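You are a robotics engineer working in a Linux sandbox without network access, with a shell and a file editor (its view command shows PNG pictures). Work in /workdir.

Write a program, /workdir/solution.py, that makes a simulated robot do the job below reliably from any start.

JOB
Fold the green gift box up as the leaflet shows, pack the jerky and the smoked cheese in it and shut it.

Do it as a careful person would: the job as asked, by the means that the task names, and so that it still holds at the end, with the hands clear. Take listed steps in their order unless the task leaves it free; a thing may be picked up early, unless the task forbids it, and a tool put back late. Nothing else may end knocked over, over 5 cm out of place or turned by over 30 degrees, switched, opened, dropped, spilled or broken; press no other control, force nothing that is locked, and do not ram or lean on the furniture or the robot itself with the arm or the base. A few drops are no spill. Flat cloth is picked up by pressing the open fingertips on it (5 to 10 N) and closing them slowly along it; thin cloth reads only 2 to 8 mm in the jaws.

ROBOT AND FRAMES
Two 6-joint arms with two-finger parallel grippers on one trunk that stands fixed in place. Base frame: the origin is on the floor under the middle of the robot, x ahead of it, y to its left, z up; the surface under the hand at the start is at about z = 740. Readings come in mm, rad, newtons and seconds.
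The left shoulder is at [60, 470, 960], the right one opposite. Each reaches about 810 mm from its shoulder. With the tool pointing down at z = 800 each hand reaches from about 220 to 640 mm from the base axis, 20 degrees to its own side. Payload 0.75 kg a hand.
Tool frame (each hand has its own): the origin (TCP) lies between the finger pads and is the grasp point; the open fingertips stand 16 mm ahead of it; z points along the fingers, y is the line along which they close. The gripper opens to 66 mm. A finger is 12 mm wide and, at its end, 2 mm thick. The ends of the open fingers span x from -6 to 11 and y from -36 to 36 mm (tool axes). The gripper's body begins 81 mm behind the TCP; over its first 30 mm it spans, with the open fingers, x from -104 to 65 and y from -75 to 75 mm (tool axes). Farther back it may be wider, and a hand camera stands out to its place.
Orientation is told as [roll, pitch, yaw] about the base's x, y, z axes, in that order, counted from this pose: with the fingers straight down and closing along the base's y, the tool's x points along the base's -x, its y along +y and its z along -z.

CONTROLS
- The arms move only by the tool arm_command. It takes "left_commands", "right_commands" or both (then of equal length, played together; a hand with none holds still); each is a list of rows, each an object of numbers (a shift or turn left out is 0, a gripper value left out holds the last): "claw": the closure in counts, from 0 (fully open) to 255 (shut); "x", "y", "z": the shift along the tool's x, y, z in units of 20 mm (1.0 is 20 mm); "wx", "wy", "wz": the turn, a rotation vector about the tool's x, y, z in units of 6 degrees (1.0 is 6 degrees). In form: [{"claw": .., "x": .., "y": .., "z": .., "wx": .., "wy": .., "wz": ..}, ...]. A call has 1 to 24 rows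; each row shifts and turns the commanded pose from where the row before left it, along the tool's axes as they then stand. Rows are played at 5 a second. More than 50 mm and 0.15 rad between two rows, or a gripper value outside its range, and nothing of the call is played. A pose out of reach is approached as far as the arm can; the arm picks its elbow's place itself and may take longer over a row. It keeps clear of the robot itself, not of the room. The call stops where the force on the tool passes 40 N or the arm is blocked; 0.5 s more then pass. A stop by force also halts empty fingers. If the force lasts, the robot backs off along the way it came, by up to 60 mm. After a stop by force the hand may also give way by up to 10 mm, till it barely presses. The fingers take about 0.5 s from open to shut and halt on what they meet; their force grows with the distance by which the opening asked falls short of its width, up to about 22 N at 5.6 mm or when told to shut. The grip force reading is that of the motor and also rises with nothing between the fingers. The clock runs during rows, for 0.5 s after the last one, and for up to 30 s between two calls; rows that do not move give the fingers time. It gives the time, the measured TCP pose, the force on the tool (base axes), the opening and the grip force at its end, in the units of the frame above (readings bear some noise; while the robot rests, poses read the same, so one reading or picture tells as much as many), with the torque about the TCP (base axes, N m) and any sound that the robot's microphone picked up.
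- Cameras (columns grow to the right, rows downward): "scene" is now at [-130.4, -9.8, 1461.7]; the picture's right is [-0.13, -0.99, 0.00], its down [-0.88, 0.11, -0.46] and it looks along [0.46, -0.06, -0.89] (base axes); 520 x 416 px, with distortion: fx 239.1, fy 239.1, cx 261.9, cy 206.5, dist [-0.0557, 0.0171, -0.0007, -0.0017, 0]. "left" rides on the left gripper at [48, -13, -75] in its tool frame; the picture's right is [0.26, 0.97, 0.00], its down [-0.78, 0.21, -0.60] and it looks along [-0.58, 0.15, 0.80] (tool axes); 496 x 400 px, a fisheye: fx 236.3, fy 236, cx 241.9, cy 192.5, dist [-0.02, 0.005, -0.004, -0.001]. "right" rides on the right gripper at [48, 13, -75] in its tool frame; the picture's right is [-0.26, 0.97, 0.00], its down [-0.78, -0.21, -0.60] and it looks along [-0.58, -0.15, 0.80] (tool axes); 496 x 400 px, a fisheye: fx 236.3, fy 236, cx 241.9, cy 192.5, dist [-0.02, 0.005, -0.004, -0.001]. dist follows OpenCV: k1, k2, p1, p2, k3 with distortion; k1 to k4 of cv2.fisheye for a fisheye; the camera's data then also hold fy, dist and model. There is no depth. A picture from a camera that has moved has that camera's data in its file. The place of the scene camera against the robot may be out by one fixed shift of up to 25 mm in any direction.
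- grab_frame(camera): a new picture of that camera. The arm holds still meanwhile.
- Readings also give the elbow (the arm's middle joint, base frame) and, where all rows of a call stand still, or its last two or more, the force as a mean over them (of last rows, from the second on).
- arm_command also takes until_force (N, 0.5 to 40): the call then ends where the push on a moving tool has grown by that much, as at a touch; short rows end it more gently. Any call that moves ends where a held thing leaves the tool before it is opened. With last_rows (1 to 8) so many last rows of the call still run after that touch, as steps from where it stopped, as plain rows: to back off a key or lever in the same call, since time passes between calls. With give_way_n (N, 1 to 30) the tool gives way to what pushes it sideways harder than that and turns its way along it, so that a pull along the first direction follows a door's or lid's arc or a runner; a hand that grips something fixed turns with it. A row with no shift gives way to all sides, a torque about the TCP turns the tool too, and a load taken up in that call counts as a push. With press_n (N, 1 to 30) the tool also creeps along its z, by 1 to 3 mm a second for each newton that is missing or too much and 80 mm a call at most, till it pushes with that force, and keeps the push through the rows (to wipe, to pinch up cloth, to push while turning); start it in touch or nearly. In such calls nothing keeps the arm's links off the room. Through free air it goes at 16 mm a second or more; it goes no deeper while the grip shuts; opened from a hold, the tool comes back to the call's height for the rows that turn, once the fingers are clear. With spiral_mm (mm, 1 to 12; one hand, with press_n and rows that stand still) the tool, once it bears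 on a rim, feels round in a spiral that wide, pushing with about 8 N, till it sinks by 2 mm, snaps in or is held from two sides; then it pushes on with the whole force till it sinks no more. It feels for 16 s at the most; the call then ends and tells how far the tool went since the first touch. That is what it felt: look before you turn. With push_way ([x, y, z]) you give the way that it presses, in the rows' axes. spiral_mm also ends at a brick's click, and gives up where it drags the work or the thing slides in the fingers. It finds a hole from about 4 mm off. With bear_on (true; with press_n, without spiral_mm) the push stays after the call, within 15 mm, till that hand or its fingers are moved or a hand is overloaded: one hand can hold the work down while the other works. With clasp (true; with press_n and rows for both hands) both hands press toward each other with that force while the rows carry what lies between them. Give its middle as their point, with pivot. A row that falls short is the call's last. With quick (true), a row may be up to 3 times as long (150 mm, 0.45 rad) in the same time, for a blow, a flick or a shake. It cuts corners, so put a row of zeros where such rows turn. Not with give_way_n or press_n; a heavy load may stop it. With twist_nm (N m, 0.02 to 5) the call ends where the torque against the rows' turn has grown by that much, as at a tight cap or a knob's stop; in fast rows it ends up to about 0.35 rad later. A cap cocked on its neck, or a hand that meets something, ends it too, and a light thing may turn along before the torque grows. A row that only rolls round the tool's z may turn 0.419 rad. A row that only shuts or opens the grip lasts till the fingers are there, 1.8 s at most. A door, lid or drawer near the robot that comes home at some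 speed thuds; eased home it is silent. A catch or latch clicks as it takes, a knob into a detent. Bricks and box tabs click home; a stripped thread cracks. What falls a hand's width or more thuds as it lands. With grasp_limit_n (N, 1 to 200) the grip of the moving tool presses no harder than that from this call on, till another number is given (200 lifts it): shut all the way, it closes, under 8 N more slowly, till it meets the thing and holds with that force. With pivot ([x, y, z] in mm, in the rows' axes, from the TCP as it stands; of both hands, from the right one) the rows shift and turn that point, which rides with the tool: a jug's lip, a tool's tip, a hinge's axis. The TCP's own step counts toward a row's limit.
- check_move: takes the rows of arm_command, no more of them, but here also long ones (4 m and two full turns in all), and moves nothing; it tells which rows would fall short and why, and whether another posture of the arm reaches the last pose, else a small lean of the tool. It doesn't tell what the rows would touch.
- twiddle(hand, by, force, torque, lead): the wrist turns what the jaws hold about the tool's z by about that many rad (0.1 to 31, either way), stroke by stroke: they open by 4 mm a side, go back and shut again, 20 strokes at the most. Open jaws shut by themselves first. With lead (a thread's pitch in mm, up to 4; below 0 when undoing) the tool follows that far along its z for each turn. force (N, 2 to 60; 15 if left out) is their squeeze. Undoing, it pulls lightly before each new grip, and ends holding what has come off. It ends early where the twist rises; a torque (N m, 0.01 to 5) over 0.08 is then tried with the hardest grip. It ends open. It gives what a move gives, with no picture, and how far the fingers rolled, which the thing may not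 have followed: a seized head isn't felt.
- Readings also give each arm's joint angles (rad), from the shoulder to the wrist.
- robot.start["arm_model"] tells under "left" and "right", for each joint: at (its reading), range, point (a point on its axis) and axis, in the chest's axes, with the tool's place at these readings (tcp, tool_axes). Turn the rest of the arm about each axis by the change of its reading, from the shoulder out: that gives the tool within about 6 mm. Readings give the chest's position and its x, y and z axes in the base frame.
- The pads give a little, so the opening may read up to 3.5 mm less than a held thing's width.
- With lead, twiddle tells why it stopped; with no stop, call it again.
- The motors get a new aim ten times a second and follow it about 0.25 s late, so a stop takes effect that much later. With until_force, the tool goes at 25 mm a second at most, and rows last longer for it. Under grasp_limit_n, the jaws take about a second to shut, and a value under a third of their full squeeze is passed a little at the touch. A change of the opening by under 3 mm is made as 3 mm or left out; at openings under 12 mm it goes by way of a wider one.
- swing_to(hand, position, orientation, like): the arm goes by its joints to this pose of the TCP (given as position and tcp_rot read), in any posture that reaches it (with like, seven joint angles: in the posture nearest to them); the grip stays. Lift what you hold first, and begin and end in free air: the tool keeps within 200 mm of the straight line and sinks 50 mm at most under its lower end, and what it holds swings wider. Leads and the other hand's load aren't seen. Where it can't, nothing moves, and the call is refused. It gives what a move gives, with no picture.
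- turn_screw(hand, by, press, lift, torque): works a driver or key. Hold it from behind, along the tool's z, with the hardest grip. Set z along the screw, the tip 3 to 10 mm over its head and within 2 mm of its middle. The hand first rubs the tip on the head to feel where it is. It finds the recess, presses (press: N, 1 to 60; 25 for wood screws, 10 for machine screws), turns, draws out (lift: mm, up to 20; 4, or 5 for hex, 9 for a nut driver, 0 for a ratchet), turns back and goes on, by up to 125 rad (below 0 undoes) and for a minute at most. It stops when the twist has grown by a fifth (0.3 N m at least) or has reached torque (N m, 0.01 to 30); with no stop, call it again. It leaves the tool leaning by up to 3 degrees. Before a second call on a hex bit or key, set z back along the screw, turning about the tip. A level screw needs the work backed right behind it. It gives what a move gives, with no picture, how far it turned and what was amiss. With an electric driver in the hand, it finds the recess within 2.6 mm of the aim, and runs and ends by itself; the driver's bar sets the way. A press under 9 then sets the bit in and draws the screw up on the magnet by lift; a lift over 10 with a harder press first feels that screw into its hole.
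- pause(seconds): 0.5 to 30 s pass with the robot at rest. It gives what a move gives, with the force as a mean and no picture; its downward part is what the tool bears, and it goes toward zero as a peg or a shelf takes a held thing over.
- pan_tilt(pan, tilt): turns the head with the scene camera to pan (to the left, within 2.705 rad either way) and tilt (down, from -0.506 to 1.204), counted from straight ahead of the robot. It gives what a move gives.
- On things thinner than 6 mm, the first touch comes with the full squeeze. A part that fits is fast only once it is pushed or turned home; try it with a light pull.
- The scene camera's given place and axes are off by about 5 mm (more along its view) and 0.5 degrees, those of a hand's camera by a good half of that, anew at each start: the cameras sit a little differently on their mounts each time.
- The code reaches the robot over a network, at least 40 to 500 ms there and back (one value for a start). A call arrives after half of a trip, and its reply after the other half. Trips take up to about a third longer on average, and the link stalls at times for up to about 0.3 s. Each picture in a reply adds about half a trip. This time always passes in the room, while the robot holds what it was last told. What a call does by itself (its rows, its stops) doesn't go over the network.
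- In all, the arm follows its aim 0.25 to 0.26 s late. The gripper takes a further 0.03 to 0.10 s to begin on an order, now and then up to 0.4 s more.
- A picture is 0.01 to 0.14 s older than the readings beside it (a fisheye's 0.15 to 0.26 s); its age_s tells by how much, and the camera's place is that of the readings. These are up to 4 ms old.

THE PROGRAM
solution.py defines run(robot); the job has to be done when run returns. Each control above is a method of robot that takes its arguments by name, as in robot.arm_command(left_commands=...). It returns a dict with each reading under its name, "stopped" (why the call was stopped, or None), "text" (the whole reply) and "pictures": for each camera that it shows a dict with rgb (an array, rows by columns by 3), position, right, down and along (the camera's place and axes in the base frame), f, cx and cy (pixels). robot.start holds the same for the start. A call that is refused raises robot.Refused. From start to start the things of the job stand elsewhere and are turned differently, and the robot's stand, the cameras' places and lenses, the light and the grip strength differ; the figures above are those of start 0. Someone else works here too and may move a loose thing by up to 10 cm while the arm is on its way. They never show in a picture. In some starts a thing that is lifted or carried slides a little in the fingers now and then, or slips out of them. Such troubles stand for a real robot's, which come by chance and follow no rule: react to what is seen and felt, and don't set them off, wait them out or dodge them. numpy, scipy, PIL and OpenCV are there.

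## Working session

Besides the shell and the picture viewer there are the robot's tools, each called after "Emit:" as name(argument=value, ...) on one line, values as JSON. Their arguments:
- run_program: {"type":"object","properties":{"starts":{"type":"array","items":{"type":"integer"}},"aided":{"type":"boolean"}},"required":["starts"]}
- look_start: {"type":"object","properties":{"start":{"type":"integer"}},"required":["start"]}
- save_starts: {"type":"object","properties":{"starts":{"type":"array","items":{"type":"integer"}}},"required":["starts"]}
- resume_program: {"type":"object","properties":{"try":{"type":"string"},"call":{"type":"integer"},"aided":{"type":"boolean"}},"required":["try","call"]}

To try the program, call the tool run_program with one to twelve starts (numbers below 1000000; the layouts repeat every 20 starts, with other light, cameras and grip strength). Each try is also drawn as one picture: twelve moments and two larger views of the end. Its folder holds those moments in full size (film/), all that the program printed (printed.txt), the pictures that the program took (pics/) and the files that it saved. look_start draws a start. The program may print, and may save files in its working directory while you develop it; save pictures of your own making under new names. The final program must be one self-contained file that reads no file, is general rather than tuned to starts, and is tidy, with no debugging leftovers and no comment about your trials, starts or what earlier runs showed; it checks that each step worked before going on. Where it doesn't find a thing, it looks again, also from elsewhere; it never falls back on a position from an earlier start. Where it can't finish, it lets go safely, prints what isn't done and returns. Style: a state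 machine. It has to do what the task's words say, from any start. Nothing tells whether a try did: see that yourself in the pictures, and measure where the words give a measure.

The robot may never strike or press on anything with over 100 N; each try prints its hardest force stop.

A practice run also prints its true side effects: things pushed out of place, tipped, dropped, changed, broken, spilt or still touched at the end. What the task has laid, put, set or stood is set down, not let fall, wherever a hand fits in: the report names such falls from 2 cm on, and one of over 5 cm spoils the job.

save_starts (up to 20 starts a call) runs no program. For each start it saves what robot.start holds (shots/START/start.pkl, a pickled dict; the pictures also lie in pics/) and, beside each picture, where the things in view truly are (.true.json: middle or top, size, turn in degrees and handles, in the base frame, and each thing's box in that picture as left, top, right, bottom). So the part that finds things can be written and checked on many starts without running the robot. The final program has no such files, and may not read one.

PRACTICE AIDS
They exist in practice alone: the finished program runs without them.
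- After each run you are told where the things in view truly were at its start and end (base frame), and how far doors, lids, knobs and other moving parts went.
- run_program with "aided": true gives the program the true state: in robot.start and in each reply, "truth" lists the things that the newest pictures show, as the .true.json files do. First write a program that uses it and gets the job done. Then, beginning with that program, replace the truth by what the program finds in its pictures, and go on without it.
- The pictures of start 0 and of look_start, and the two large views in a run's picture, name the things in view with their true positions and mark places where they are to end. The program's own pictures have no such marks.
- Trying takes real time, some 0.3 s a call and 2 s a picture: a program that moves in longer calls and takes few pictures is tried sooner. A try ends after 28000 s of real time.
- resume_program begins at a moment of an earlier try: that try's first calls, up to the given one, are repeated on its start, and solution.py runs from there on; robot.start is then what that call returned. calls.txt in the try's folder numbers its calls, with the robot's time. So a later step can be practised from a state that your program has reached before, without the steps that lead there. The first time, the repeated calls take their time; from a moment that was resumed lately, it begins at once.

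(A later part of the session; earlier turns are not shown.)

```bash
cd /workdir; cat dev/build.py dev/wrap.py dev/ed.py dev/lg.sh dev/lk.py; cat dev/dry2.py; ls runs | tail -20
```

```text
import sys,glob
src=''.join(open(f).read() for f in sorted(glob.glob('/workdir/dev/parts/*.py')))
open('/workdir/dev/prog.py','w').write(src)
a=dict(x.split('=') for x in sys.argv[1:] if '=' in x)
if 'final' not in sys.argv:
    r=None
    if 'resume' in a: d,c=a['resume'].split('@'); r=glob.glob(f'/workdir/runs/{d}*')[0]+f'/state_{c}.pkl'; open(r).close(); print(r)
    src+=open('/workdir/dev/wrap.py').read().replace('RESUME, UNTIL = None, None',f"RESUME, UNTIL = {r!r}, {a.get('until')!r}")
open('/workdir/solution.py','w').write(src)


# ======================= development wrapper (not part of the final program)
import pickle, inspect, time, os, traceback
np.set_printoptions(precision=1, suppress=True, linewidth=250)
RESUME, UNTIL = None, None
TN = {'front': 'front wall', 'top': 'wall top', 'inner': 'inner wall', 'back': 'back wall', 'lid': 'lid', 'flap': 'lid flap'}
SN = {'front': 'F', 'top': 'T', 'inner': 'I', 'back': 'B', 'lid': 'Lid', 'flap': 'Fl'}
for _su, _n in ((FAR, 'right'), (NEAR, 'left')):
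    TN['side', _su] = _n + ' side'; TN['wing', _su] = _n + ' lid wing'; SN['side', _su] = _n[0].upper() + 's'; SN['wing', _su] = _n[0].upper() + 'w'
    for _sv, _m in ((FRONT, 'front'), (BACK, 'back')):
        TN['ear', _su, _sv] = f'{_n} {_m} ear'; SN['ear', _su, _sv] = _n[0].upper() + _m[0].upper() + 'e'
D = dict(n=0, T={}, seen=[], clock=0, last={}, rig=None)
def LOG(*a):
    with open('log.txt', 'a') as f: print(*a, file=f)
def where():
    fr = inspect.currentframe(); out = []
    while fr:
        if type(fr.f_locals.get('self')).__name__ == 'Job' and fr.f_code.co_name != 'run': out.append(f'{fr.f_code.co_name}:{fr.f_lineno}')
        fr = fr.f_back
    return out[0] if out else '-'
def tang(h):
    t = D['T'].get('green gift box ' + TN[h]); return t['now'] if t else None
def tbox():
    b = D['T'].get('green gift box'); return vec(*b['centre'][:2], b['yaw']) if b else None
def I(v): return '[' + ' '.join(f'{x:.0f}' for x in v).replace('-0 ', '0 ') + ']'
_call = Rig.call
def call(self, control, **kw):
    r = _call(self, control, **kw); D['n'] += 1; D['clock'] = r.get('clock', D['clock']); D['rig'] = self
    for t in r.get('truth', []): D['T'][t['name']] = t
    if 'truth' in r: D['seen'] = [t['name'] for t in r['truth']]
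    if control in ('arm_command', 'swing_to'):
        t = f"{D['n']:3d} {where()}"
        for a in self.arms:
            if a.name + '_commands' in kw:
                p = self.felt(a); t += f" {a.name[0]}{I(p)} e{I(p - self.here(a).point)} F{I(self.rotation.T @ vec(*r[a.name + '_ft_force']))} o{a.opening:.0f}"
                if not a.push.any() and p[2] > 70 and a.opening > 20:
                    with open('flog.txt', 'a') as f: print(a.name, *a.sliding.round(2), *((a.chain.inverse(*a.commanded, a.q)[0] - a.q) * 1000).round(1), *(a.lag() * 1000).round(1), *a.q.round(3), file=f)
        b = tbox()
        if b is not None:
            tb = D['T']['green gift box']
            t += f" box{I(np.r_[(self.rotation.T @ (vec(*tb['centre']) - self.origin)), b[2] - np.degrees(np.arctan2(self.rotation[1, 0], self.rotation[0, 0])), tb['tilt']])}"
            for h in HINGES:
                v = tang(h)
                if v is not None and abs(v - D['last'].get(h, 0)) > 2.5: t += f' {SN[h]}={v:.0f}'; D['last'][h] = v
        extra = [l for l in r['text'].splitlines() if not re.match(r'(clock|left_|right_|chest|head|left joints|right joints|truth|stops so far)', l)]
        LOG(t, *[e[:200] for e in extra])
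    return r
Rig.call = call
_picture = Rig.picture
def picture(self, camera):
    got = {}
    v0 = Estimate.view
    def view(s, cam, pic, q=None): got.update(cam=cam, pic=pic, q=q); return v0(s, cam, pic, q)
    Estimate.view = view
    try: v = _picture(self, camera)
    finally: Estimate.view = v0
    v.got = got; dump(v, ()); return v
def dump(v, unsure, x=None, P=None):
    e = D['rig'].estimate
    pickle.dump(dict(v.got, x=e.x.copy(), P=e.spread.copy(), unsure=unsure, T=dict(D['T']), seen=D['seen'], where=where(), chains={h: c.__dict__ for h, c in e.chains.items()}, mounts=e.mounts), open(f"look_{D['n']:03d}.pkl", 'wb'))
Rig.picture = picture
_observe = Estimate.observe
def observe(self, view, unsure=(), anywhere=False):
    dump(view, unsure); t0 = time.process_time(); ok = _observe(self, view, unsure, anywhere); dt = time.process_time() - t0
    f = self.fit(view, self.x, self.spread, self.x, 0.05); b = tbox()
    t = f"{D['n']:3d} LOOK {view.camera} {ok} n{f.matched} s{f.share:.2f} {dt:.1f}s pose{self.pose}" + (f' err{self.pose - b}' if b is not None else '')
    for h in HINGES:
        v = tang(h)
        if h in unsure or (v is not None and abs(v - self.angle(h)) > 3): t += f' {SN[h]}={self.angle(h):.0f}~{self.doubt(h):.0f}' + (f'/{v:.0f}' + ('' if 'green gift box ' + TN[h] in D['seen'] else '?') if v is not None else '')
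    LOG(t); return ok
Estimate.observe = observe
_find = Estimate.find_pack
def find_pack(self, view, name, low, high):
    s, p = _find(self, view, name, low, high); t = D['T'].get(name)
    LOG(f"{D['n']:3d} PACK {view.camera} {name} {s:.2f} {p}", (f"err{p[:2] - t['centre'][:2]} {(p[2] - t['yaw'] + 90) % 180 - 90:.0f}" if t and p is not None else '')); return s, p
Estimate.find_pack = find_pack
def save(job, state):
    e = job.box
    d = dict(state=state, D={k: v for k, v in D.items() if k != 'rig'}, job={k: v for k, v in job.__dict__.items() if k not in ('rig', 'box', 'left', 'right')},
             est={k: v for k, v in e.__dict__.items() if k != 'chains'}, chains={h: c.__dict__ for h, c in e.chains.items()},
             rig={k: v for k, v in job.rig.__dict__.items() if k not in ('robot', 'estimate', 'arms', 'last_view')},
             arms=[{k: v for k, v in a.__dict__.items() if k not in ('estimate', 'chain')} for a in job.rig.arms])
    pickle.dump(d, open(f"state_{D['n']}.pkl", 'wb'))
def load(robot, path):
    d = pickle.load(open(path, 'rb'))
    def make(c, dd, **kw): o = c.__new__(c); o.__dict__.update(dd, **kw); return o
    e = make(Estimate, d['est'], chains={h: make(Chain, c) for h, c in d['chains'].items()})
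    arms = [make(Arm, a, estimate=e, chain=e.chains[a['name']]) for a in d['arms']]
    rig = make(Rig, d['rig'], robot=robot, estimate=e, arms=arms, last_view=None); D.update(d['D'], rig=rig)
    return make(Job, d['job'], rig=rig, box=e, left=arms[0], right=arms[1]), d['state']
class Enough(BaseException): pass
def wrap(name):
    f = getattr(Job, name)
    def g(self, *a):
        save(self, (name, *a)); LOG(f"=== {name} {a} call {D['n']} t={D['clock']:.0f}")
        if UNTIL == name: raise Enough
        try: return f(self, *a)
        except Trouble as t: LOG('!!! TROUBLE', t); print('@', D['n'], end=' '); raise
    setattr(Job, name, g)
for _n in {s[0] for s in Job.STATES}: wrap(_n)
def run(robot):
    try:
        if RESUME: job, state = load(robot, RESUME); job.run(state)
        else: Job(robot).run()
    except Enough: print('enough')
    except Exception: print(traceback.format_exc()[-700:]); LOG(traceback.format_exc())
    LOG('=== END', D['n'], D['clock'], ' '.join(f'{SN[h]}={tang(h):.0f}' for h in HINGES if tang(h) is not None))
import glob
def rep(old,new,n=1):
    hits=[f for f in glob.glob('/workdir/dev/parts/*.py')+['/workdir/dev/wrap.py'] if old in open(f).read()]
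    assert len(hits)==1,(hits,old[:70]); s=open(hits[0]).read(); assert n==0 or s.count(old)==n,(s.count(old),old[:70])
    open(hits[0],'w').write(s.replace(old,new))
def method(name,new,file='4_job'):
    """replace a whole def (by name) with new text"""
    import re
    p=f'/workdir/dev/parts/{file}.py'; s=open(p).read(); m=re.search(rf'^( {{0,4}})def {name}\(',s,re.M); ind=len(m.group(1))
    e=re.compile(rf'\n\n+(?= {{0,{ind}}}\S)').search(s,m.end()); end=e.start() if e else len(s.rstrip())
    open(p,'w').write(s[:m.start()]+new.strip('\n')+s[end:])
#!/bin/bash
# lg.sh run from to : log lines by call number
f=$(ls -d /workdir/runs/$1*|head -1)/log.txt
awk -v a=$2 -v b=$3 '{n=$1+0; if($1=="==="||$1=="!!!"){if(on)print}else{on=(n>=a&&n<=b); if(on)print}}' $f | sed -E 's/ pose\[[^]]*\]//; s/ [0-9.]+s err/ err/; s/ +/ /g; s/; the commanded.*//; s/-0([] ])/0\1/g; s/\(the readings.*//' | cut -c1-${4:-170}
import sys,pickle,glob; sys.path.insert(0,'/workdir/dev')
from prog import *
np.set_printoptions(precision=1,suppress=True,linewidth=220)
def load(run,n):
    d=pickle.load(open(glob.glob(f'/workdir/runs/{run}*')[0]+f'/look_{int(n):03d}.pkl','rb'))
    def make(c,dd): o=c.__new__(c); o.__dict__.update(dd); return o
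    e=make(Estimate,dict(x=d['x'].copy(),spread=d['P'].copy(),mounts=d['mounts'],chains={h:make(Chain,c) for h,c in d['chains'].items()}))
    return e,e.view(d['cam'],d['pic'],d['q']),d
def overlay(e,v,d,x=None,sc=1.5,flip=True):
    x=e.x if x is None else x
    im=cv2.resize((255*(d['pic']['rgb'][...,::-1]/255.)**0.75).astype(np.uint8),None,fx=sc,fy=sc,interpolation=cv2.INTER_CUBIC)
    o=e.outline(v,x)
    for p in v.edges: cv2.circle(im,tuple(np.round((p+.5)*sc-.5).astype(int).tolist()),0,(255,0,0),-1)
    for p in o.pixels: cv2.circle(im,tuple(np.round((p+.5)*sc-.5).astype(int).tolist()),1,(0,0,255),-1)
    return im[::-1,::-1].copy() if flip and d['cam']!='scene' else im
if __name__=='__main__':
    ims=[]
    for a in sys.argv[1:]:
        r,n=a.split('@'); e,v,d=load(r,n); ok=e.observe(v,d['unsure']); print(a,d['where'],ok,e.pose,e.x[e.FOLDS].round())
        im=cv2.resize(overlay(e,v,d),(620,500),interpolation=cv2.INTER_AREA); cv2.putText(im,a,(5,20),0,.6,(0,0,255),2); ims.append(im)
    c=min(len(ims),2) if len(ims)==4 else min(len(ims),3)
    while len(ims)%c: ims.append(ims[0]*0)
    cv2.imwrite('/workdir/v.png',np.vstack([np.hstack(ims[i:i+c]) for i in range(0,len(ims),c)]))
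"""kinematic dry run of dev/prog.py: python3 dev/dry2.py <layout> [leaflet x] ; reports reach and clearances"""
import sys,pickle,json,glob,inspect; sys.path.insert(0,'/workdir/dev')
import prog; from prog import *; from clear import clear
np.set_printoptions(precision=0,suppress=True,linewidth=200)
s=int(sys.argv[1]); st=pickle.load(open(f'/workdir/shots/{s}/start.pkl','rb')); T={}
for f in glob.glob(f'/workdir/shots/{s}/pics/*.true.json'):
    for t in json.load(open(f))['things']: T[t['name']]=vec(*t.get('centre',[0,0])[:2],t.get('yaw',0))
def where():
    fr=inspect.currentframe(); out=[]
    while fr:
        if type(fr.f_locals.get('self')).__name__=='Job' and fr.f_code.co_name!='run': out.append(f'{fr.f_code.co_name}:{fr.f_lineno}')
        fr=fr.f_back
    return out
class R: start=st; Refused=KeyError
job=Job(R); rig=job.rig; S=dict(rows=0,n=0,pics=0,W={},held=None)
_row=Arm.row
def row(a,step=None):
    c=a.commanded[0]; r=_row(a,step); W=S['W']
    def low(k,v): W[k]=min(W.get(k,999),v)
    c,PA,PB=clear(*[(*x.tip(x.aim),x.gap) for x in rig.arms]); P=PA if a is job.left else PB
    low('hands',c); low('table',P[:144,2].min()-740); low('plate',np.hypot(np.maximum(P[:,0]-165,0),np.maximum(P[:,2]-820,0)).min())
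    L=job.leaflet or 480; m=(P[:,1]>-100)&(P[:,2]<1010)
    if m.any(): low('leaflet',(L+(P[m,2]-740)*0.3-P[m,0]).min())
    low('limit',np.degrees(np.minimum(a.aim-a.chain.limits[:,0],a.chain.limits[:,1]-a.aim).min()))
    low('lagging',8-np.linalg.norm(a.commanded[0]-a.chain.forward(a.aim+a.lag()+a.yielding(a.push))[0]))
    fr=inspect.currentframe(); names=[]
    while fr: names.append(fr.f_code.co_name); fr=fr.f_back
    if 'travel' in names:
        e=job.box; pts=np.vstack([RIMS[n][0]@r_.T+t for n,(r_,t) in e.placed(e.x).items()])
        from clear import dist; low('box',dist(pts,*a.tip(a.aim),a.gap))
    return r
Arm.row=row
LIM=dict(hands=12,table=10,plate=30,leaflet=5,limit=2,lagging=0,box=8)
def call(self,control,**kw):
    S['n']+=1; w=where(); fn=' '.join(w)
    if control=='arm_command': S['rows']+=max(len(v) for k,v in kw.items() if k.endswith('commands'))+2.5
    if control=='pause': S['rows']+=5*kw['seconds']
    for a in self.arms:
        a.q=a.aim.copy(); a.opening=a.gap
        if a.gap<1: a.opening=55 if 'lever_up' in fn else 2 if a is job.left or 'crease_front' in fn else PACKS[S['held']].width if ('pack' in fn or 'set_aside' in fn) and S['held'] else 8 if job.box.angle('front')>20 else 0
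    if 'latch_front' in fn and job.left.push[2]<-25: self.clicks+=2
    bad={k:round(v) for k,v in S['W'].items() if v<LIM[k]}; S['W']={}
    if bad: print(S['n'],' '.join(w[:3]),bad)
    return dict(stopped=None)
Rig.call=call
class FV: woody=light=yellow=1; light=0; yellow=0; sample=staticmethod(lambda im,p:np.all([np.linalg.norm(p[:,None,:2]-footprint(PACKS[n],T[n])[None,:,:2],axis=2).min(1)>6 for n in PACKS],0)*1.0); project=staticmethod(lambda p,*a:p)
def pic(self,c): S['pics']+=1; self.last_view=FV; return FV
Rig.picture=pic; Estimate.camera=lambda *a:(0,0,0)
def obs(self,v,unsure=(),anywhere=False):
    if anywhere: self.x[self.POSE]=T['green gift box']
    return True
Estimate.observe=obs; Estimate.touched=lambda *a:None
Estimate.find_pack=lambda s_,v,n,lo,hi:(0.8,T[n]) if np.all(T[n][:2]>lo) and np.all(T[n][:2]<hi) else (0,None)
Job.find_leaflet=lambda s_:float(sys.argv[2]) if len(sys.argv)>2 else 600
_pick,_put=Job.pick,Job.put
def pick(s_,n,*a): S['held']=n; return _pick(s_,n,*a)
def put(s_,n,way):
    _put(s_,n,way); p,ax=rig.to_base(way); old=T[n]; T[n]=vec(*p[:2],np.degrees(np.arctan2(ax[1,1],ax[0,1]))+90); S['held']=None; print('   put',n,old,'->',T[n])
Job.pick,Job.put=pick,put
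job.run(); print('calls',S['n'],'seconds',S['rows']/5,'pictures',S['pics'])
039_start0
040_start0
041_start0
042_start0
043_start0
044_start0
045_start0
046_start0
047_start0
048_start0
049_start0
049_start10
049_start9
050_start10
050_start3
050_start9
051_start0
051_start1
051_start11
051_start8
```

```bash
cd /workdir; grep -n "===\|!!!" runs/051_start0/log.txt | cut -c1-140; for s in 1 8 11; do echo; grep  "===\|!!!" runs/051_start$s/log.txt | cut -c1-140 | tail -n +9; done
```

```text
1:=== find_blank () call 0 t=0
7:=== calibrate ('right',) call 5 t=7
23:=== calibrate ('left',) call 27 t=46
46:=== lay_out () call 56 t=105
76:=== make_room () call 92 t=161
82:=== loosen_inner_wall () call 97 t=168
101:=== raise_side (1,) call 117 t=203
139:=== raise_side (-1,) call 160 t=281
189:=== fold_ears (1,) call 216 t=376
229:=== fold_ears (-1,) call 259 t=469
255:=== crease_front () call 287 t=530
278:!!! TROUBLE the move was stopped: stopped in row 5 (right hand): the force on the tool passed its limit at 40 N (the readings are from a
289:=== crease_front () call 322 t=589
308:=== roll_front () call 344 t=631
314:!!! TROUBLE the right hand cannot reach [406.  45. 760.]
325:=== roll_front () call 360 t=662
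341:=== latch_front () call 376 t=695
359:=== raise_back () call 394 t=725
376:!!! TROUBLE the back wall has not stayed up
385:=== raise_back () call 421 t=779
406:=== fold_wing (-1,) call 445 t=824
428:=== fold_wing (1,) call 470 t=878
451:=== fold_flap () call 496 t=937
476:=== pack ('smoked cheese',) call 524 t=986
500:=== pack ('jerky',) call 546 t=1025
524:=== shut_lid () call 568 t=1062
537:!!! TROUBLE the move was stopped: stopped in row 4 (left hand): the force on the tool passed its limit at 40 N (the readings are from af
547:=== shut_lid () call 590 t=1107
567:!!! TROUBLE the move was stopped: stopped in row 4 (left hand): the arm was blocked (hand on something outside); the commanded pose is n
577:=== shut_lid () call 621 t=1159
598:!!! TROUBLE the move was stopped: stopped in row 4 (left hand): the force on the tool passed its limit at 40 N (the readings are from af
608:=== shut_lid () call 653 t=1215
614:!!! TROUBLE the front wall is not between the fingers
623:=== END 667 1236.7 F=90 T=78 I=101 B=10 Lid=40 Fl=65 Rs=89 Rw=84 RFe=90 RBe=86 Ls=89 Lw=84 LFe=90 LBe=85

=== fold_ears (1,) call 231 t=403
=== fold_ears (-1,) call 274 t=500
=== crease_front () call 302 t=562
=== roll_front () call 336 t=629
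!!! TROUBLE the front wall reads 17 mm between the fingers
=== roll_front () call 353 t=663
=== latch_front () call 369 t=695
!!! TROUBLE the tabs did not click
=== latch_front () call 390 t=738
!!! TROUBLE the right hand cannot reach [478. -50. 761.]
=== latch_front () call 418 t=786
!!! TROUBLE the right hand cannot reach [448.  -9. 766.]
=== latch_front () call 436 t=815
!!! TROUBLE the right hand cannot reach [454.  32. 820.]
=== END 450 836.6 F=26 T=31 I=36 B=-0 Lid=0 Fl=1 Rs=74 Rw=1 RFe=65 RBe=68 Ls=85 Lw=0 LFe=82 LBe=84

=== fold_ears (1,) call 236 t=384
=== fold_ears (-1,) call 279 t=477
=== crease_front () call 307 t=538
=== roll_front () call 341 t=603
!!! TROUBLE the front wall reads 20 mm between the fingers
=== roll_front () call 358 t=634
=== latch_front () call 375 t=668
!!! TROUBLE the right hand cannot reach [432.  -9. 761.]
=== latch_front () call 395 t=701
!!! TROUBLE the right hand cannot reach [450.  22. 761.]
=== latch_front () call 424 t=748
!!! TROUBLE the right hand cannot reach [451.  21. 820.]
=== latch_front () call 435 t=763
!!! TROUBLE the right hand cannot reach [451.  21. 820.]
=== END 446 778.7 F=6 T=28 I=57 B=-0 Lid=0 Fl=0 Rs=79 Rw=1 RFe=22 RBe=69 Ls=86 Lw=1 LFe=80 LBe=84

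=== fold_ears (1,) call 217 t=381
=== fold_ears (-1,) call 260 t=479
=== crease_front () call 288 t=542
=== roll_front () call 322 t=611
=== latch_front () call 335 t=638
!!! TROUBLE the tabs did not click
=== latch_front () call 356 t=675
!!! TROUBLE the box is not to be seen
=== latch_front () call 376 t=710
!!! TROUBLE the right hand cannot reach [463. -32. 766.]
=== latch_front () call 397 t=748
!!! TROUBLE the box does not lie still
=== END 415 776.2 F=51 T=10 I=34 B=0 Lid=-0 Fl=1 Rs=74 Rw=0 RFe=81 RBe=81 Ls=91 Lw=0 LFe=88 LBe=84
```

```bash
cd /workdir; dev/lg.sh 051_start0 287 445 200
```

```text
287 fold_ears:1199 r[27 -267 92] e[2 1 -1] F[8 6 -3] o0 box[-2 -2 2 0 0]
=== crease_front () call 287 t=530
288 look:911 l[-50 90 149] e[0 0 -1] F[-1 0 -5] o66 box[-2 -2 2 0 0]
290 LOOK left True n209 s0.96 err[3.9 2.9 0. ] I=8~1/11
291 carry_by_side:1027 l[-80 43 95] e[-1 1 -1] F[-3 5 1] o50 box[-4 -3 2 0 0]
292 carry_by_side:1027 l[-86 29 83] e[0 -1 0] F[-3 7 3] o50 box[-4 -3 2 0 0]
293 carry_by_side:1028 l[-88 30 28] e[-1 0 0] F[1 -1 3] o50 box[-4 -3 2 0 0]
294 carry_by_side:1029 l[-89 32 26] e[-3 2 -2] F[1 0 5] o2 box[-4 -2 1 0 0] F=0
295 carry_by_side:1031 l[-90 33 27] e[-4 3 -4] F[0 0 -5] o2 box[-5 0 2 0 0]
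296 carry_by_side:1034 l[-88 31 27] e[-2 1 -1] F[-3 6 2] o2 box[-4 -3 2 0 0]
297 carry_by_side:1035 l[-89 30 27] e[-2 0 -1] F[-2 4 2] o50 box[-4 -3 2 0 0]
298 carry_by_side:1036 l[-87 30 81] e[-1 0 -2] F[1 0 -6] o50 box[-4 -3 2 0 0]
299 look:911 l[-58 79 134] e[-1 1 -3] F[3 -5 -3] o66 box[-4 -3 2 0 0]
300 look:911 l[-50 90 148] e[0 0 -2] F[-2 0 -6] o66 box[-4 -3 2 0 0]
302 LOOK left True n215 s0.98 err[3.8 2.5 0. ]
303 hold_floor:1206 l[11 23 88] e[-1 1 -2] F[1 0 2] o0 box[-4 -3 2 0 0]
304 hold_floor:1207 l[10 22 17] e[-2 0 0] F[-3 3 5] o0 box[-4 -3 2 0 0]
305 hold_floor:1207 l[11 20 4] e[-1 -2 1] F[-4 5 8] o0 box[-3 -3 1 0 0] RBe=83
306 hold_floor:1207 l[13 20 3] e[1 -2 0] F[-1 1 26] o0 box[-2 -4 1 0 0]
307 look:911 r[-39 -239 109] e[1 1 -1] F[7 6 -3] o66 box[-2 -4 1 0 0]
309 LOOK right True n287 s0.90 err[ 2.9 1.6 -0. ] F=-1~1/0 I=11~3/11
310 crease_front:1225 r[-1 -196 57] e[-1 -1 -2] F[-5 -4 4] o26 box[-3 -2 1 0 0]
311 crease_front:1226 r[1 -194 11] e[1 -1 1] F[-7 -9 11] o25 box[-3 -2 1 0 0]
312 crease_front:1227 r[8 -171 11] e[8 -30 -43] F[5 7 -2] o25 box[-3 -2 1 0 0] stopped in row 5 (right hand): the force on the tool passed its limit at 40 N 
!!! TROUBLE the move was stopped: stopped in row 5 (right hand): the force on the tool passed its limit at 40 N 
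313 let_go:889 l[13 15 11] e[2 -7 7] F[4 -3 0] o24 box[-2 1 1 0 0]
314 let_go:892 l[14 51 59] e[3 -3 5] F[6 -4 -6] o24 box[-1 2 2 0 0] RBe=78
315 let_go:893 box[-1 2 2 0 0]
316 rest:903 l[350 170 108] e[-1 0 -2] F[0 0 -6] o24 box[341 118 2 0 0]
317 rest:904 l[287 419 217] e[-3 -1 -3] F[1 -1 -4] o66 box[341 118 2 0 0]
318 let_go:889 r[10 -169 16] e[1 1 4] F[4 4 -6] o37 box[-1 2 2 0 0]
319 let_go:892 r[11 -213 62] e[4 0 8] F[5 5 -6] o37 box[-1 2 2 0 0]
320 let_go:893 box[-1 2 2 0 0]
321 rest:903 r[347 -101 107] e[-1 0 -3] F[-2 -1 -6] o37 box[341 118 2 0 0]
322 rest:904 r[310 -319 200] e[0 1 0] F[5 2 0] o66 box[341 118 2 0 0]
=== crease_front () call 322 t=589
323 look:911 l[-50 88 148] e[0 -2 -2] F[-5 5 1] o66 box[-1 2 2 0 0]
325 LOOK left True n212 s0.98 err[3.1 2.3 0.2] RBe=85~3/78
326 hold_floor:1206 l[11 22 89] e[-1 0 -1] F[1 0 3] o0 box[-3 -2 2 0 0]
327 hold_floor:1207 l[12 21 17] e[0 -1 0] F[-2 2 4] o0 box[-3 -2 2 0 0]
328 hold_floor:1207 l[12 21 4] e[0 -1 1] F[-5 5 8] o0 box[-3 -3 1 0 0]
329 hold_floor:1207 l[13 20 3] e[1 -2 0] F[-3 2 24] o0 box[-2 -3 1 0 0]
330 look:911 r[-40 -239 108] e[0 1 -2] F[-5 -6 3] o66 box[-2 -3 1 0 0]
332 LOOK right True n280 s0.91 err[2.7 1.4 0.1] F=-1~1/0 I=12~3/12 RBe=85~3/78
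333 crease_front:1225 r[0 -197 58] e[0 -1 -1] F[-6 -4 4] o26 box[-3 -1 1 0 0]
334 crease_front:1226 r[0 -194 11] e[0 -2 1] F[-7 -9 11] o26 box[-3 -1 1 0 0]
335 crease_front:1227 r[-1 -141 52] e[-1 -1 -2] F[0 -3 -8] o26 box[-3 -1 1 0 0] F=23 T=6 I=23
336 crease_front:1228 r[-1 -150 44] e[-1 0 -2] F[3 4 1] o2 box[-3 -1 1 0 0] T=3 I=18
337 crease_front:1231 r[-1 -158 16] e[-1 -1 -1] F[-3 -7 17] o3 box[-3 -1 1 0 0] F=0 I=35
338 crease_front:1232 r[0 -138 25] e[0 0 2] F[-5 -10 16] o2 box[-3 -1 1 0 0] I=94
340 crease_front:1234 r[0 -99 81] e[0 0 -3] F[-9 -23 -2] o2 box[-3 -1 1 0 0] F=70 T=0 I=27 RFe=88 Ls=85 LFe=87
342 crease_front:1236 r[0 -130 61] e[0 2 -1] F[10 17 -6] o2 box[-3 -1 1 0 0] F=37 I=50 RFe=85 LFe=83
343 crease_front:1237 r[0 -133 62] e[0 -1 0] F[8 14 -4] o27 box[-3 -1 1 0 0]
344 crease_front:1238 r[-1 -133 100] e[-1 -1 -2] F[0 -1 -5] o27 box[-3 -1 1 0 0]
=== roll_front () call 344 t=631
345 look:911 r[-40 -240 109] e[0 0 -1] F[7 7 -2] o66 box[-3 -1 1 0 0]
347 LOOK right True n236 s0.86 err[ 0. 6.2 -0.3] F=35~1/36 I=33~2/50 RBe=84~3/78
348 roll_front:1258 r[64 -164 47] e[0 0 -2] F[-6 -5 5] o46 box[0 -6 1 0 0]
349 roll_front:1259 r[63 -70 50] e[-1 -2 -4] F[-7 -12 4] o43 box[0 -6 1 0 0] F=90 T=8 I=82 RFe=90 LFe=90
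350 roll_front:1261 r[63 -75 28] e[-1 0 6] F[-7 -14 14] o25 box[0 -6 1 0 0] T=32 I=118
!!! TROUBLE the right hand cannot reach [406. 45. 760.]
351 let_go:889 l[16 11 10] e[2 -8 7] F[-2 -1 6] o23 box[1 -3 1 0 0] T=38 I=124
352 let_go:892 l[13 53 52] e[-1 1 -2] F[6 -4 -6] o24 box[1 -1 1 1 0] RBe=71
353 let_go:893 box[1 -1 1 1 0]
354 rest:903 l[350 180 108] e[0 1 -2] F[-1 1 -5] o24 box[343 122 1 1 0]
355 rest:904 l[288 419 218] e[-2 -1 -2] F[0 -1 -5] o66 box[343 122 1 1 0]
356 let_go:889 r[61 -73 19] e[-3 2 -3] F[6 10 1] o29 box[0 -5 2 0 0] T=32 I=119
357 let_go:892 r[56 -81 79] e[2 -2 -2] F[10 18 -3] o30 box[-2 -16 45 -1 10]
358 let_go:893 box[-5 -21 44 -1 10]
359 rest:903 r[394 36 108] e[-1 -1 -2] F[2 3 -6] o30 box[339 99 65 -1 15]
360 rest:904 r[312 -321 200] e[2 -1 0] F[5 3 1] o66 box[336 105 2 -3 0] T=20 I=74
=== roll_front () call 360 t=662
361 hold_floor:1206 l[9 22 90] e[-3 0 0] F[-7 5 3] o3 box[-6 -18 2 -3 0] F=52 RFe=86 LFe=85
362 hold_floor:1207 l[10 20 17] e[-2 -2 0] F[-5 4 4] o0 box[-6 -18 2 -3 0]
363 hold_floor:1207 l[11 20 4] e[-1 -2 1] F[-5 3 6] o0 box[-6 -18 1 -3 0] RBe=67
364 hold_floor:1207 l[12 19 4] e[0 -3 1] F[-3 -1 22] o0 box[-5 -19 1 -3 0]
365 look:911 r[-40 -240 108] e[0 0 -2] F[-5 -6 3] o66 box[-5 -19 1 -3 0]
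367 LOOK right True n197 s0.81 err[2.1 9.2 0.1] F=49~1/51 T=0~0/20 I=11~2/74 Rs=91~0/88 RBe=84~3/67
368 roll_front:1258 r[63 -163 48] e[-1 0 -2] F[-5 -4 5] o46 box[-2 -9 1 0 0]
369 roll_front:1259 r[62 -72 47] e[-2 -4 -7] F[-7 -13 5] o43 box[-2 -9 1 0 0] F=90 RFe=90 LFe=90
370 roll_front:1261 r[67 -80 21] e[3 -6 -2] F[-6 -17 11] o18 box[-2 -8 1 0 0] T=41 I=123
371 roll_front:1263 r[68 -84 19] e[4 -6 -1] F[-3 -8 9] o10 box[-1 -8 1 0 0] T=53
372 roll_front:1268 l[14 32 4] e[1 -1 1] F[-2 0 1] o0 box[-1 -7 1 1 0] T=58 Ls=88
373 roll_front:1268 l[11 33 20] e[-2 0 -3] F[5 -4 -6] o0 box[-1 -6 2 1 0]
374 roll_front:1269 l[-27 93 93] e[-1 0 0] F[5 -4 -5] o0 box[0 -6 2 1 0] I=120
375 carry_by_front:1043 r[68 -82 19] e[4 -4 -1] F[-5 -14 4] o8 box[0 -5 2 0 0]
376 carry_by_front:1045 r[65 -78 19] e[1 0 -1] F[6 9 -4] o8 box[-4 -2 2 0 0]
=== latch_front () call 376 t=695
377 latch_front:1280 r[63 -79 22] e[-1 -1 -4] F[-10 -12 2] o14 box[-3 -4 3 -1 1] T=51
378 latch_front:1281 r[64 -78 22] e[0 0 -4] F[-4 -4 1] o9 box[-3 -1 3 -1 1] T=57
379 look:911 l[-68 19 108] e[-1 0 -1] F[-4 9 1] o66 box[-2 -1 4 -1 1] T=60
380 look:911 l[-71 10 109] e[-1 0 -1] F[-4 10 0] o66 box[-2 -1 4 -1 1]
382 LOOK left True n125 s0.89 err[3. 0.9 0.7] Rs=91~0/88 RFe=84~1/90 RBe=84~3/69 LFe=84~3/90
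383 latch_front:1284 l[-72 -77 69] e[0 -1 -1] F[0 -1 1] o10 box[-3 -1 4 -1 1]
384 latch_front:1285 l[-71 -75 62] e[1 1 2] F[-1 1 6] o0 box[-2 -2 3 -1 1]
385 latch_front:1288 l[-71 -75 60] e[1 0 1] F[1 -3 19] o0 r[66 -79 19] e[2 0 -3] F[0 0 13] o9 box[-1 -2 2 0 0]
386 latch_front:1288 l[-71 -75 59] e[1 0 2] F[2 -7 26] o0 r[66 -79 18] e[2 0 0] F[5 6 15] o9 box[-1 -2 1 0 0] T=64 I=116
387 latch_front:1288 l[-71 -75 59] e[1 1 3] F[3 -8 33] o0 r[66 -79 18] e[2 0 2] F[3 3 18] o9 box[-1 -1 1 0 0] T=68 I=112
388 latch_front:1288 l[-71 -74 59] e[1 1 3] F[-1 1 33] o0 r[66 -79 18] e[2 0 3] F[3 4 17] o9 box[-1 -1 1 0 0] T=72 I=108
389 latch_front:1288 l[-70 -74 59] e[2 1 3] F[-6 14 34] o0 r[66 -78 18] e[2 0 5] F[2 1 19] o9 box[-1 -1 1 0 0]
390 latch_front:1292 r[57 -78 6] e[-7 0 -7] F[2 4 2] o24 box[-1 -1 1 0 0] T=89 I=92 heard: click, click
391 latch_front:1293 l[-70 -74 57] e[2 1 1] F[0 1 7] o0 box[-1 -1 1 0 0]
392 latch_front:1293 l[-70 -73 83] e[2 2 -3] F[0 -1 -5] o0 box[2 -2 2 0 0]
393 latch_front:1301 l[-51 115 155] e[1 0 -1] F[5 -9 -1] o0 box[2 -2 2 0 0]
394 latch_front:1302 r[65 -80 72] e[1 -2 -1] F[-1 -1 -5] o24 box[2 -2 2 0 0]
=== raise_back () call 394 t=725
395 look:911 l[-60 235 220] e[-1 0 -2] F[6 -6 0] o66 box[2 -2 2 0 0]
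396 look:911 l[-60 251 229] e[0 1 -1] F[4 -4 0] o66 box[2 -2 2 0 0]
398 LOOK left True n215 s0.97 err[3.7 1.2 0.2] B=0~0/0 RBe=84~3/69
399 clamp_front:1310 r[7 -77 77] e[-3 1 -3] F[8 12 -3] o36 box[-4 -1 2 0 0]
400 clamp_front:1311 r[8 -77 18] e[-2 1 0] F[1 2 4] o36 box[-4 -1 2 0 0]
401 clamp_front:1312 r[8 -78 17] e[-2 1 -1] F[1 0 5] o8 box[-4 -1 2 0 0]
402 clamp_front:1314 r[8 -78 17] e[-2 1 1] F[-3 -3 20] o8 box[-4 -1 2 0 0]
403 raise_back:1342 l[0 374 124] e[0 -1 -1] F[3 1 3] o66 box[-4 -1 2 0 0]
404 raise_back:1344 r[8 -83 17] e[-2 0 -1] F[5 9 -1] o8 box[-5 -6 21 1 14]
405 raise_back:1345 l[-2 284 82] e[-2 -1 -3] F[1 1 3] o66 box[-5 -6 21 1 14]
406 raise_back:1346 r[9 -81 16] e[-1 -2 0] F[-6 -11 21] o8 box[-3 -4 2 0 0] Lid=7
407 raise_back:1347 l[-2 20 203] e[-2 2 -3] F[-6 9 -2] o66 box[-3 -4 2 0 0] Lid=38
409 raise_back:1350 l[0 226 142] e[0 1 -2] F[0 -1 4] o66 box[-3 -4 2 0 0]
410 raise_back:1351 l[-1 275 192] e[-1 0 -2] F[0 -1 -5] o66 box[-3 -4 2 0 0]
411 look:911 l[-60 250 229] e[0 0 -1] F[6 -3 2] o66 box[-3 -4 2 0 0]
413 LOOK left True n145 s0.68 err[ 6. -7.4 0.7] I=90~1/93 B=28~1/0 Lid=2~2/38? RBe=84~3/69
!!! TROUBLE the back wall has not stayed up
414 let_go:889 l[-62 263 229] e[-1 1 -1] F[5 -4 1] o66 box[-6 8 2 -1 0]
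415 let_go:893 box[-6 8 2 -1 0]
416 rest:904 l[291 419 219] e[1 -1 -1] F[6 -2 2] o66 box[345 40 2 0 0]
417 let_go:889 r[5 -68 7] e[-2 -1 -9] F[2 4 -3] o24 box[-6 10 2 -1 0] T=86
418 let_go:892 r[-1 -66 73] e[-1 1 -3] F[2 4 -5] o24 box[-6 10 2 -1 0]
419 let_go:893 box[-6 10 2 -1 0]
420 rest:903 r[347 -40 109] e[-1 -1 -1] F[0 -1 -5] o24 box[345 42 2 0 0]
421 rest:904 r[311 -321 200] e[1 -1 0] F[6 4 1] o66 box[345 42 2 0 0]
=== raise_back () call 421 t=779
422 look:911 l[-59 250 229] e[1 0 -1] F[-5 5 -2] o66 box[-6 10 2 -1 0]
424 LOOK left True n150 s0.66 err[ 5.3 -8.9 0.4] T=90~1/86 I=90~1/94? B=25~1/0 Lid=4~2/37 RBe=84~3/69
425 clamp_front:1310 r[8 -82 77] e[-2 -4 -3] F[-6 -10 1] o36 box[-5 9 2 0 0]
426 clamp_front:1311 r[10 -79 17] e[0 -1 -1] F[1 1 3] o36 box[-5 9 2 0 0]
427 clamp_front:1312 r[10 -79 17] e[0 -1 -1] F[-1 -2 4] o8 box[-5 -3 1 0 0] I=95
428 clamp_front:1314 r[10 -79 17] e[0 -1 -1] F[-1 -2 4] o8 box[-5 -3 1 0 0]
429 carry_by_front:1043 r[10 -79 17] e[0 -1 -1] F[-1 -2 4] o8 box[-5 -3 1 0 0]
430 carry_by_front:1045 r[10 -80 17] e[0 -2 -1] F[-6 -12 3] o8 box[-6 -4 2 0 0]
431 look:911 l[-60 251 228] e[0 1 -2] F[5 -6 1] o66 box[-6 -3 2 0 0]
433 LOOK left True n149 s0.69 err[ 5.4 -7.7 0.3] T=90~1/85 I=90~1/95 B=23~1/0 Lid=5~2/37? RBe=84~3/70
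434 clamp_front:1314 r[7 -77 16] e[-3 1 0] F[5 12 6] o8 box[-9 -1 2 0 0]
435 raise_back:1342 l[0 375 126] e[0 0 1] F[1 1 3] o66 box[-9 -1 2 0 0]
436 raise_back:1344 r[7 -79 17] e[-3 -1 -1] F[4 8 -1] o8 box[-9 -3 2 1 0]
437 raise_back:1345 l[0 284 84] e[0 -1 -1] F[2 1 4] o66 box[-9 -3 2 1 0]
438 raise_back:1346 r[7 -81 16] e[-3 -2 0] F[-5 -8 22] o8 box[-9 -5 1 1 0]
439 raise_back:1347 l[-3 18 204] e[-3 0 -1] F[-7 10 -4] o66 box[-9 -4 2 1 0]
441 raise_back:1350 l[2 226 144] e[2 1 -1] F[2 -1 3] o66 box[-9 -4 2 1 0]
442 raise_back:1351 l[-1 275 192] e[-1 0 -1] F[-1 -1 -6] o66 box[-9 -4 2 1 0]
443 look:911 l[-60 249 229] e[0 -1 -1] F[6 -5 0] o66 box[-9 -4 2 1 0]
445 LOOK left True n135 s0.59 err[ 6. -7.2 0.6] T=90~1/85 I=90~1/95 B=29~1/0 Lid=1~2/38? RBe=84~3/70
=== fold_wing (-1,) call 445 t=824
```

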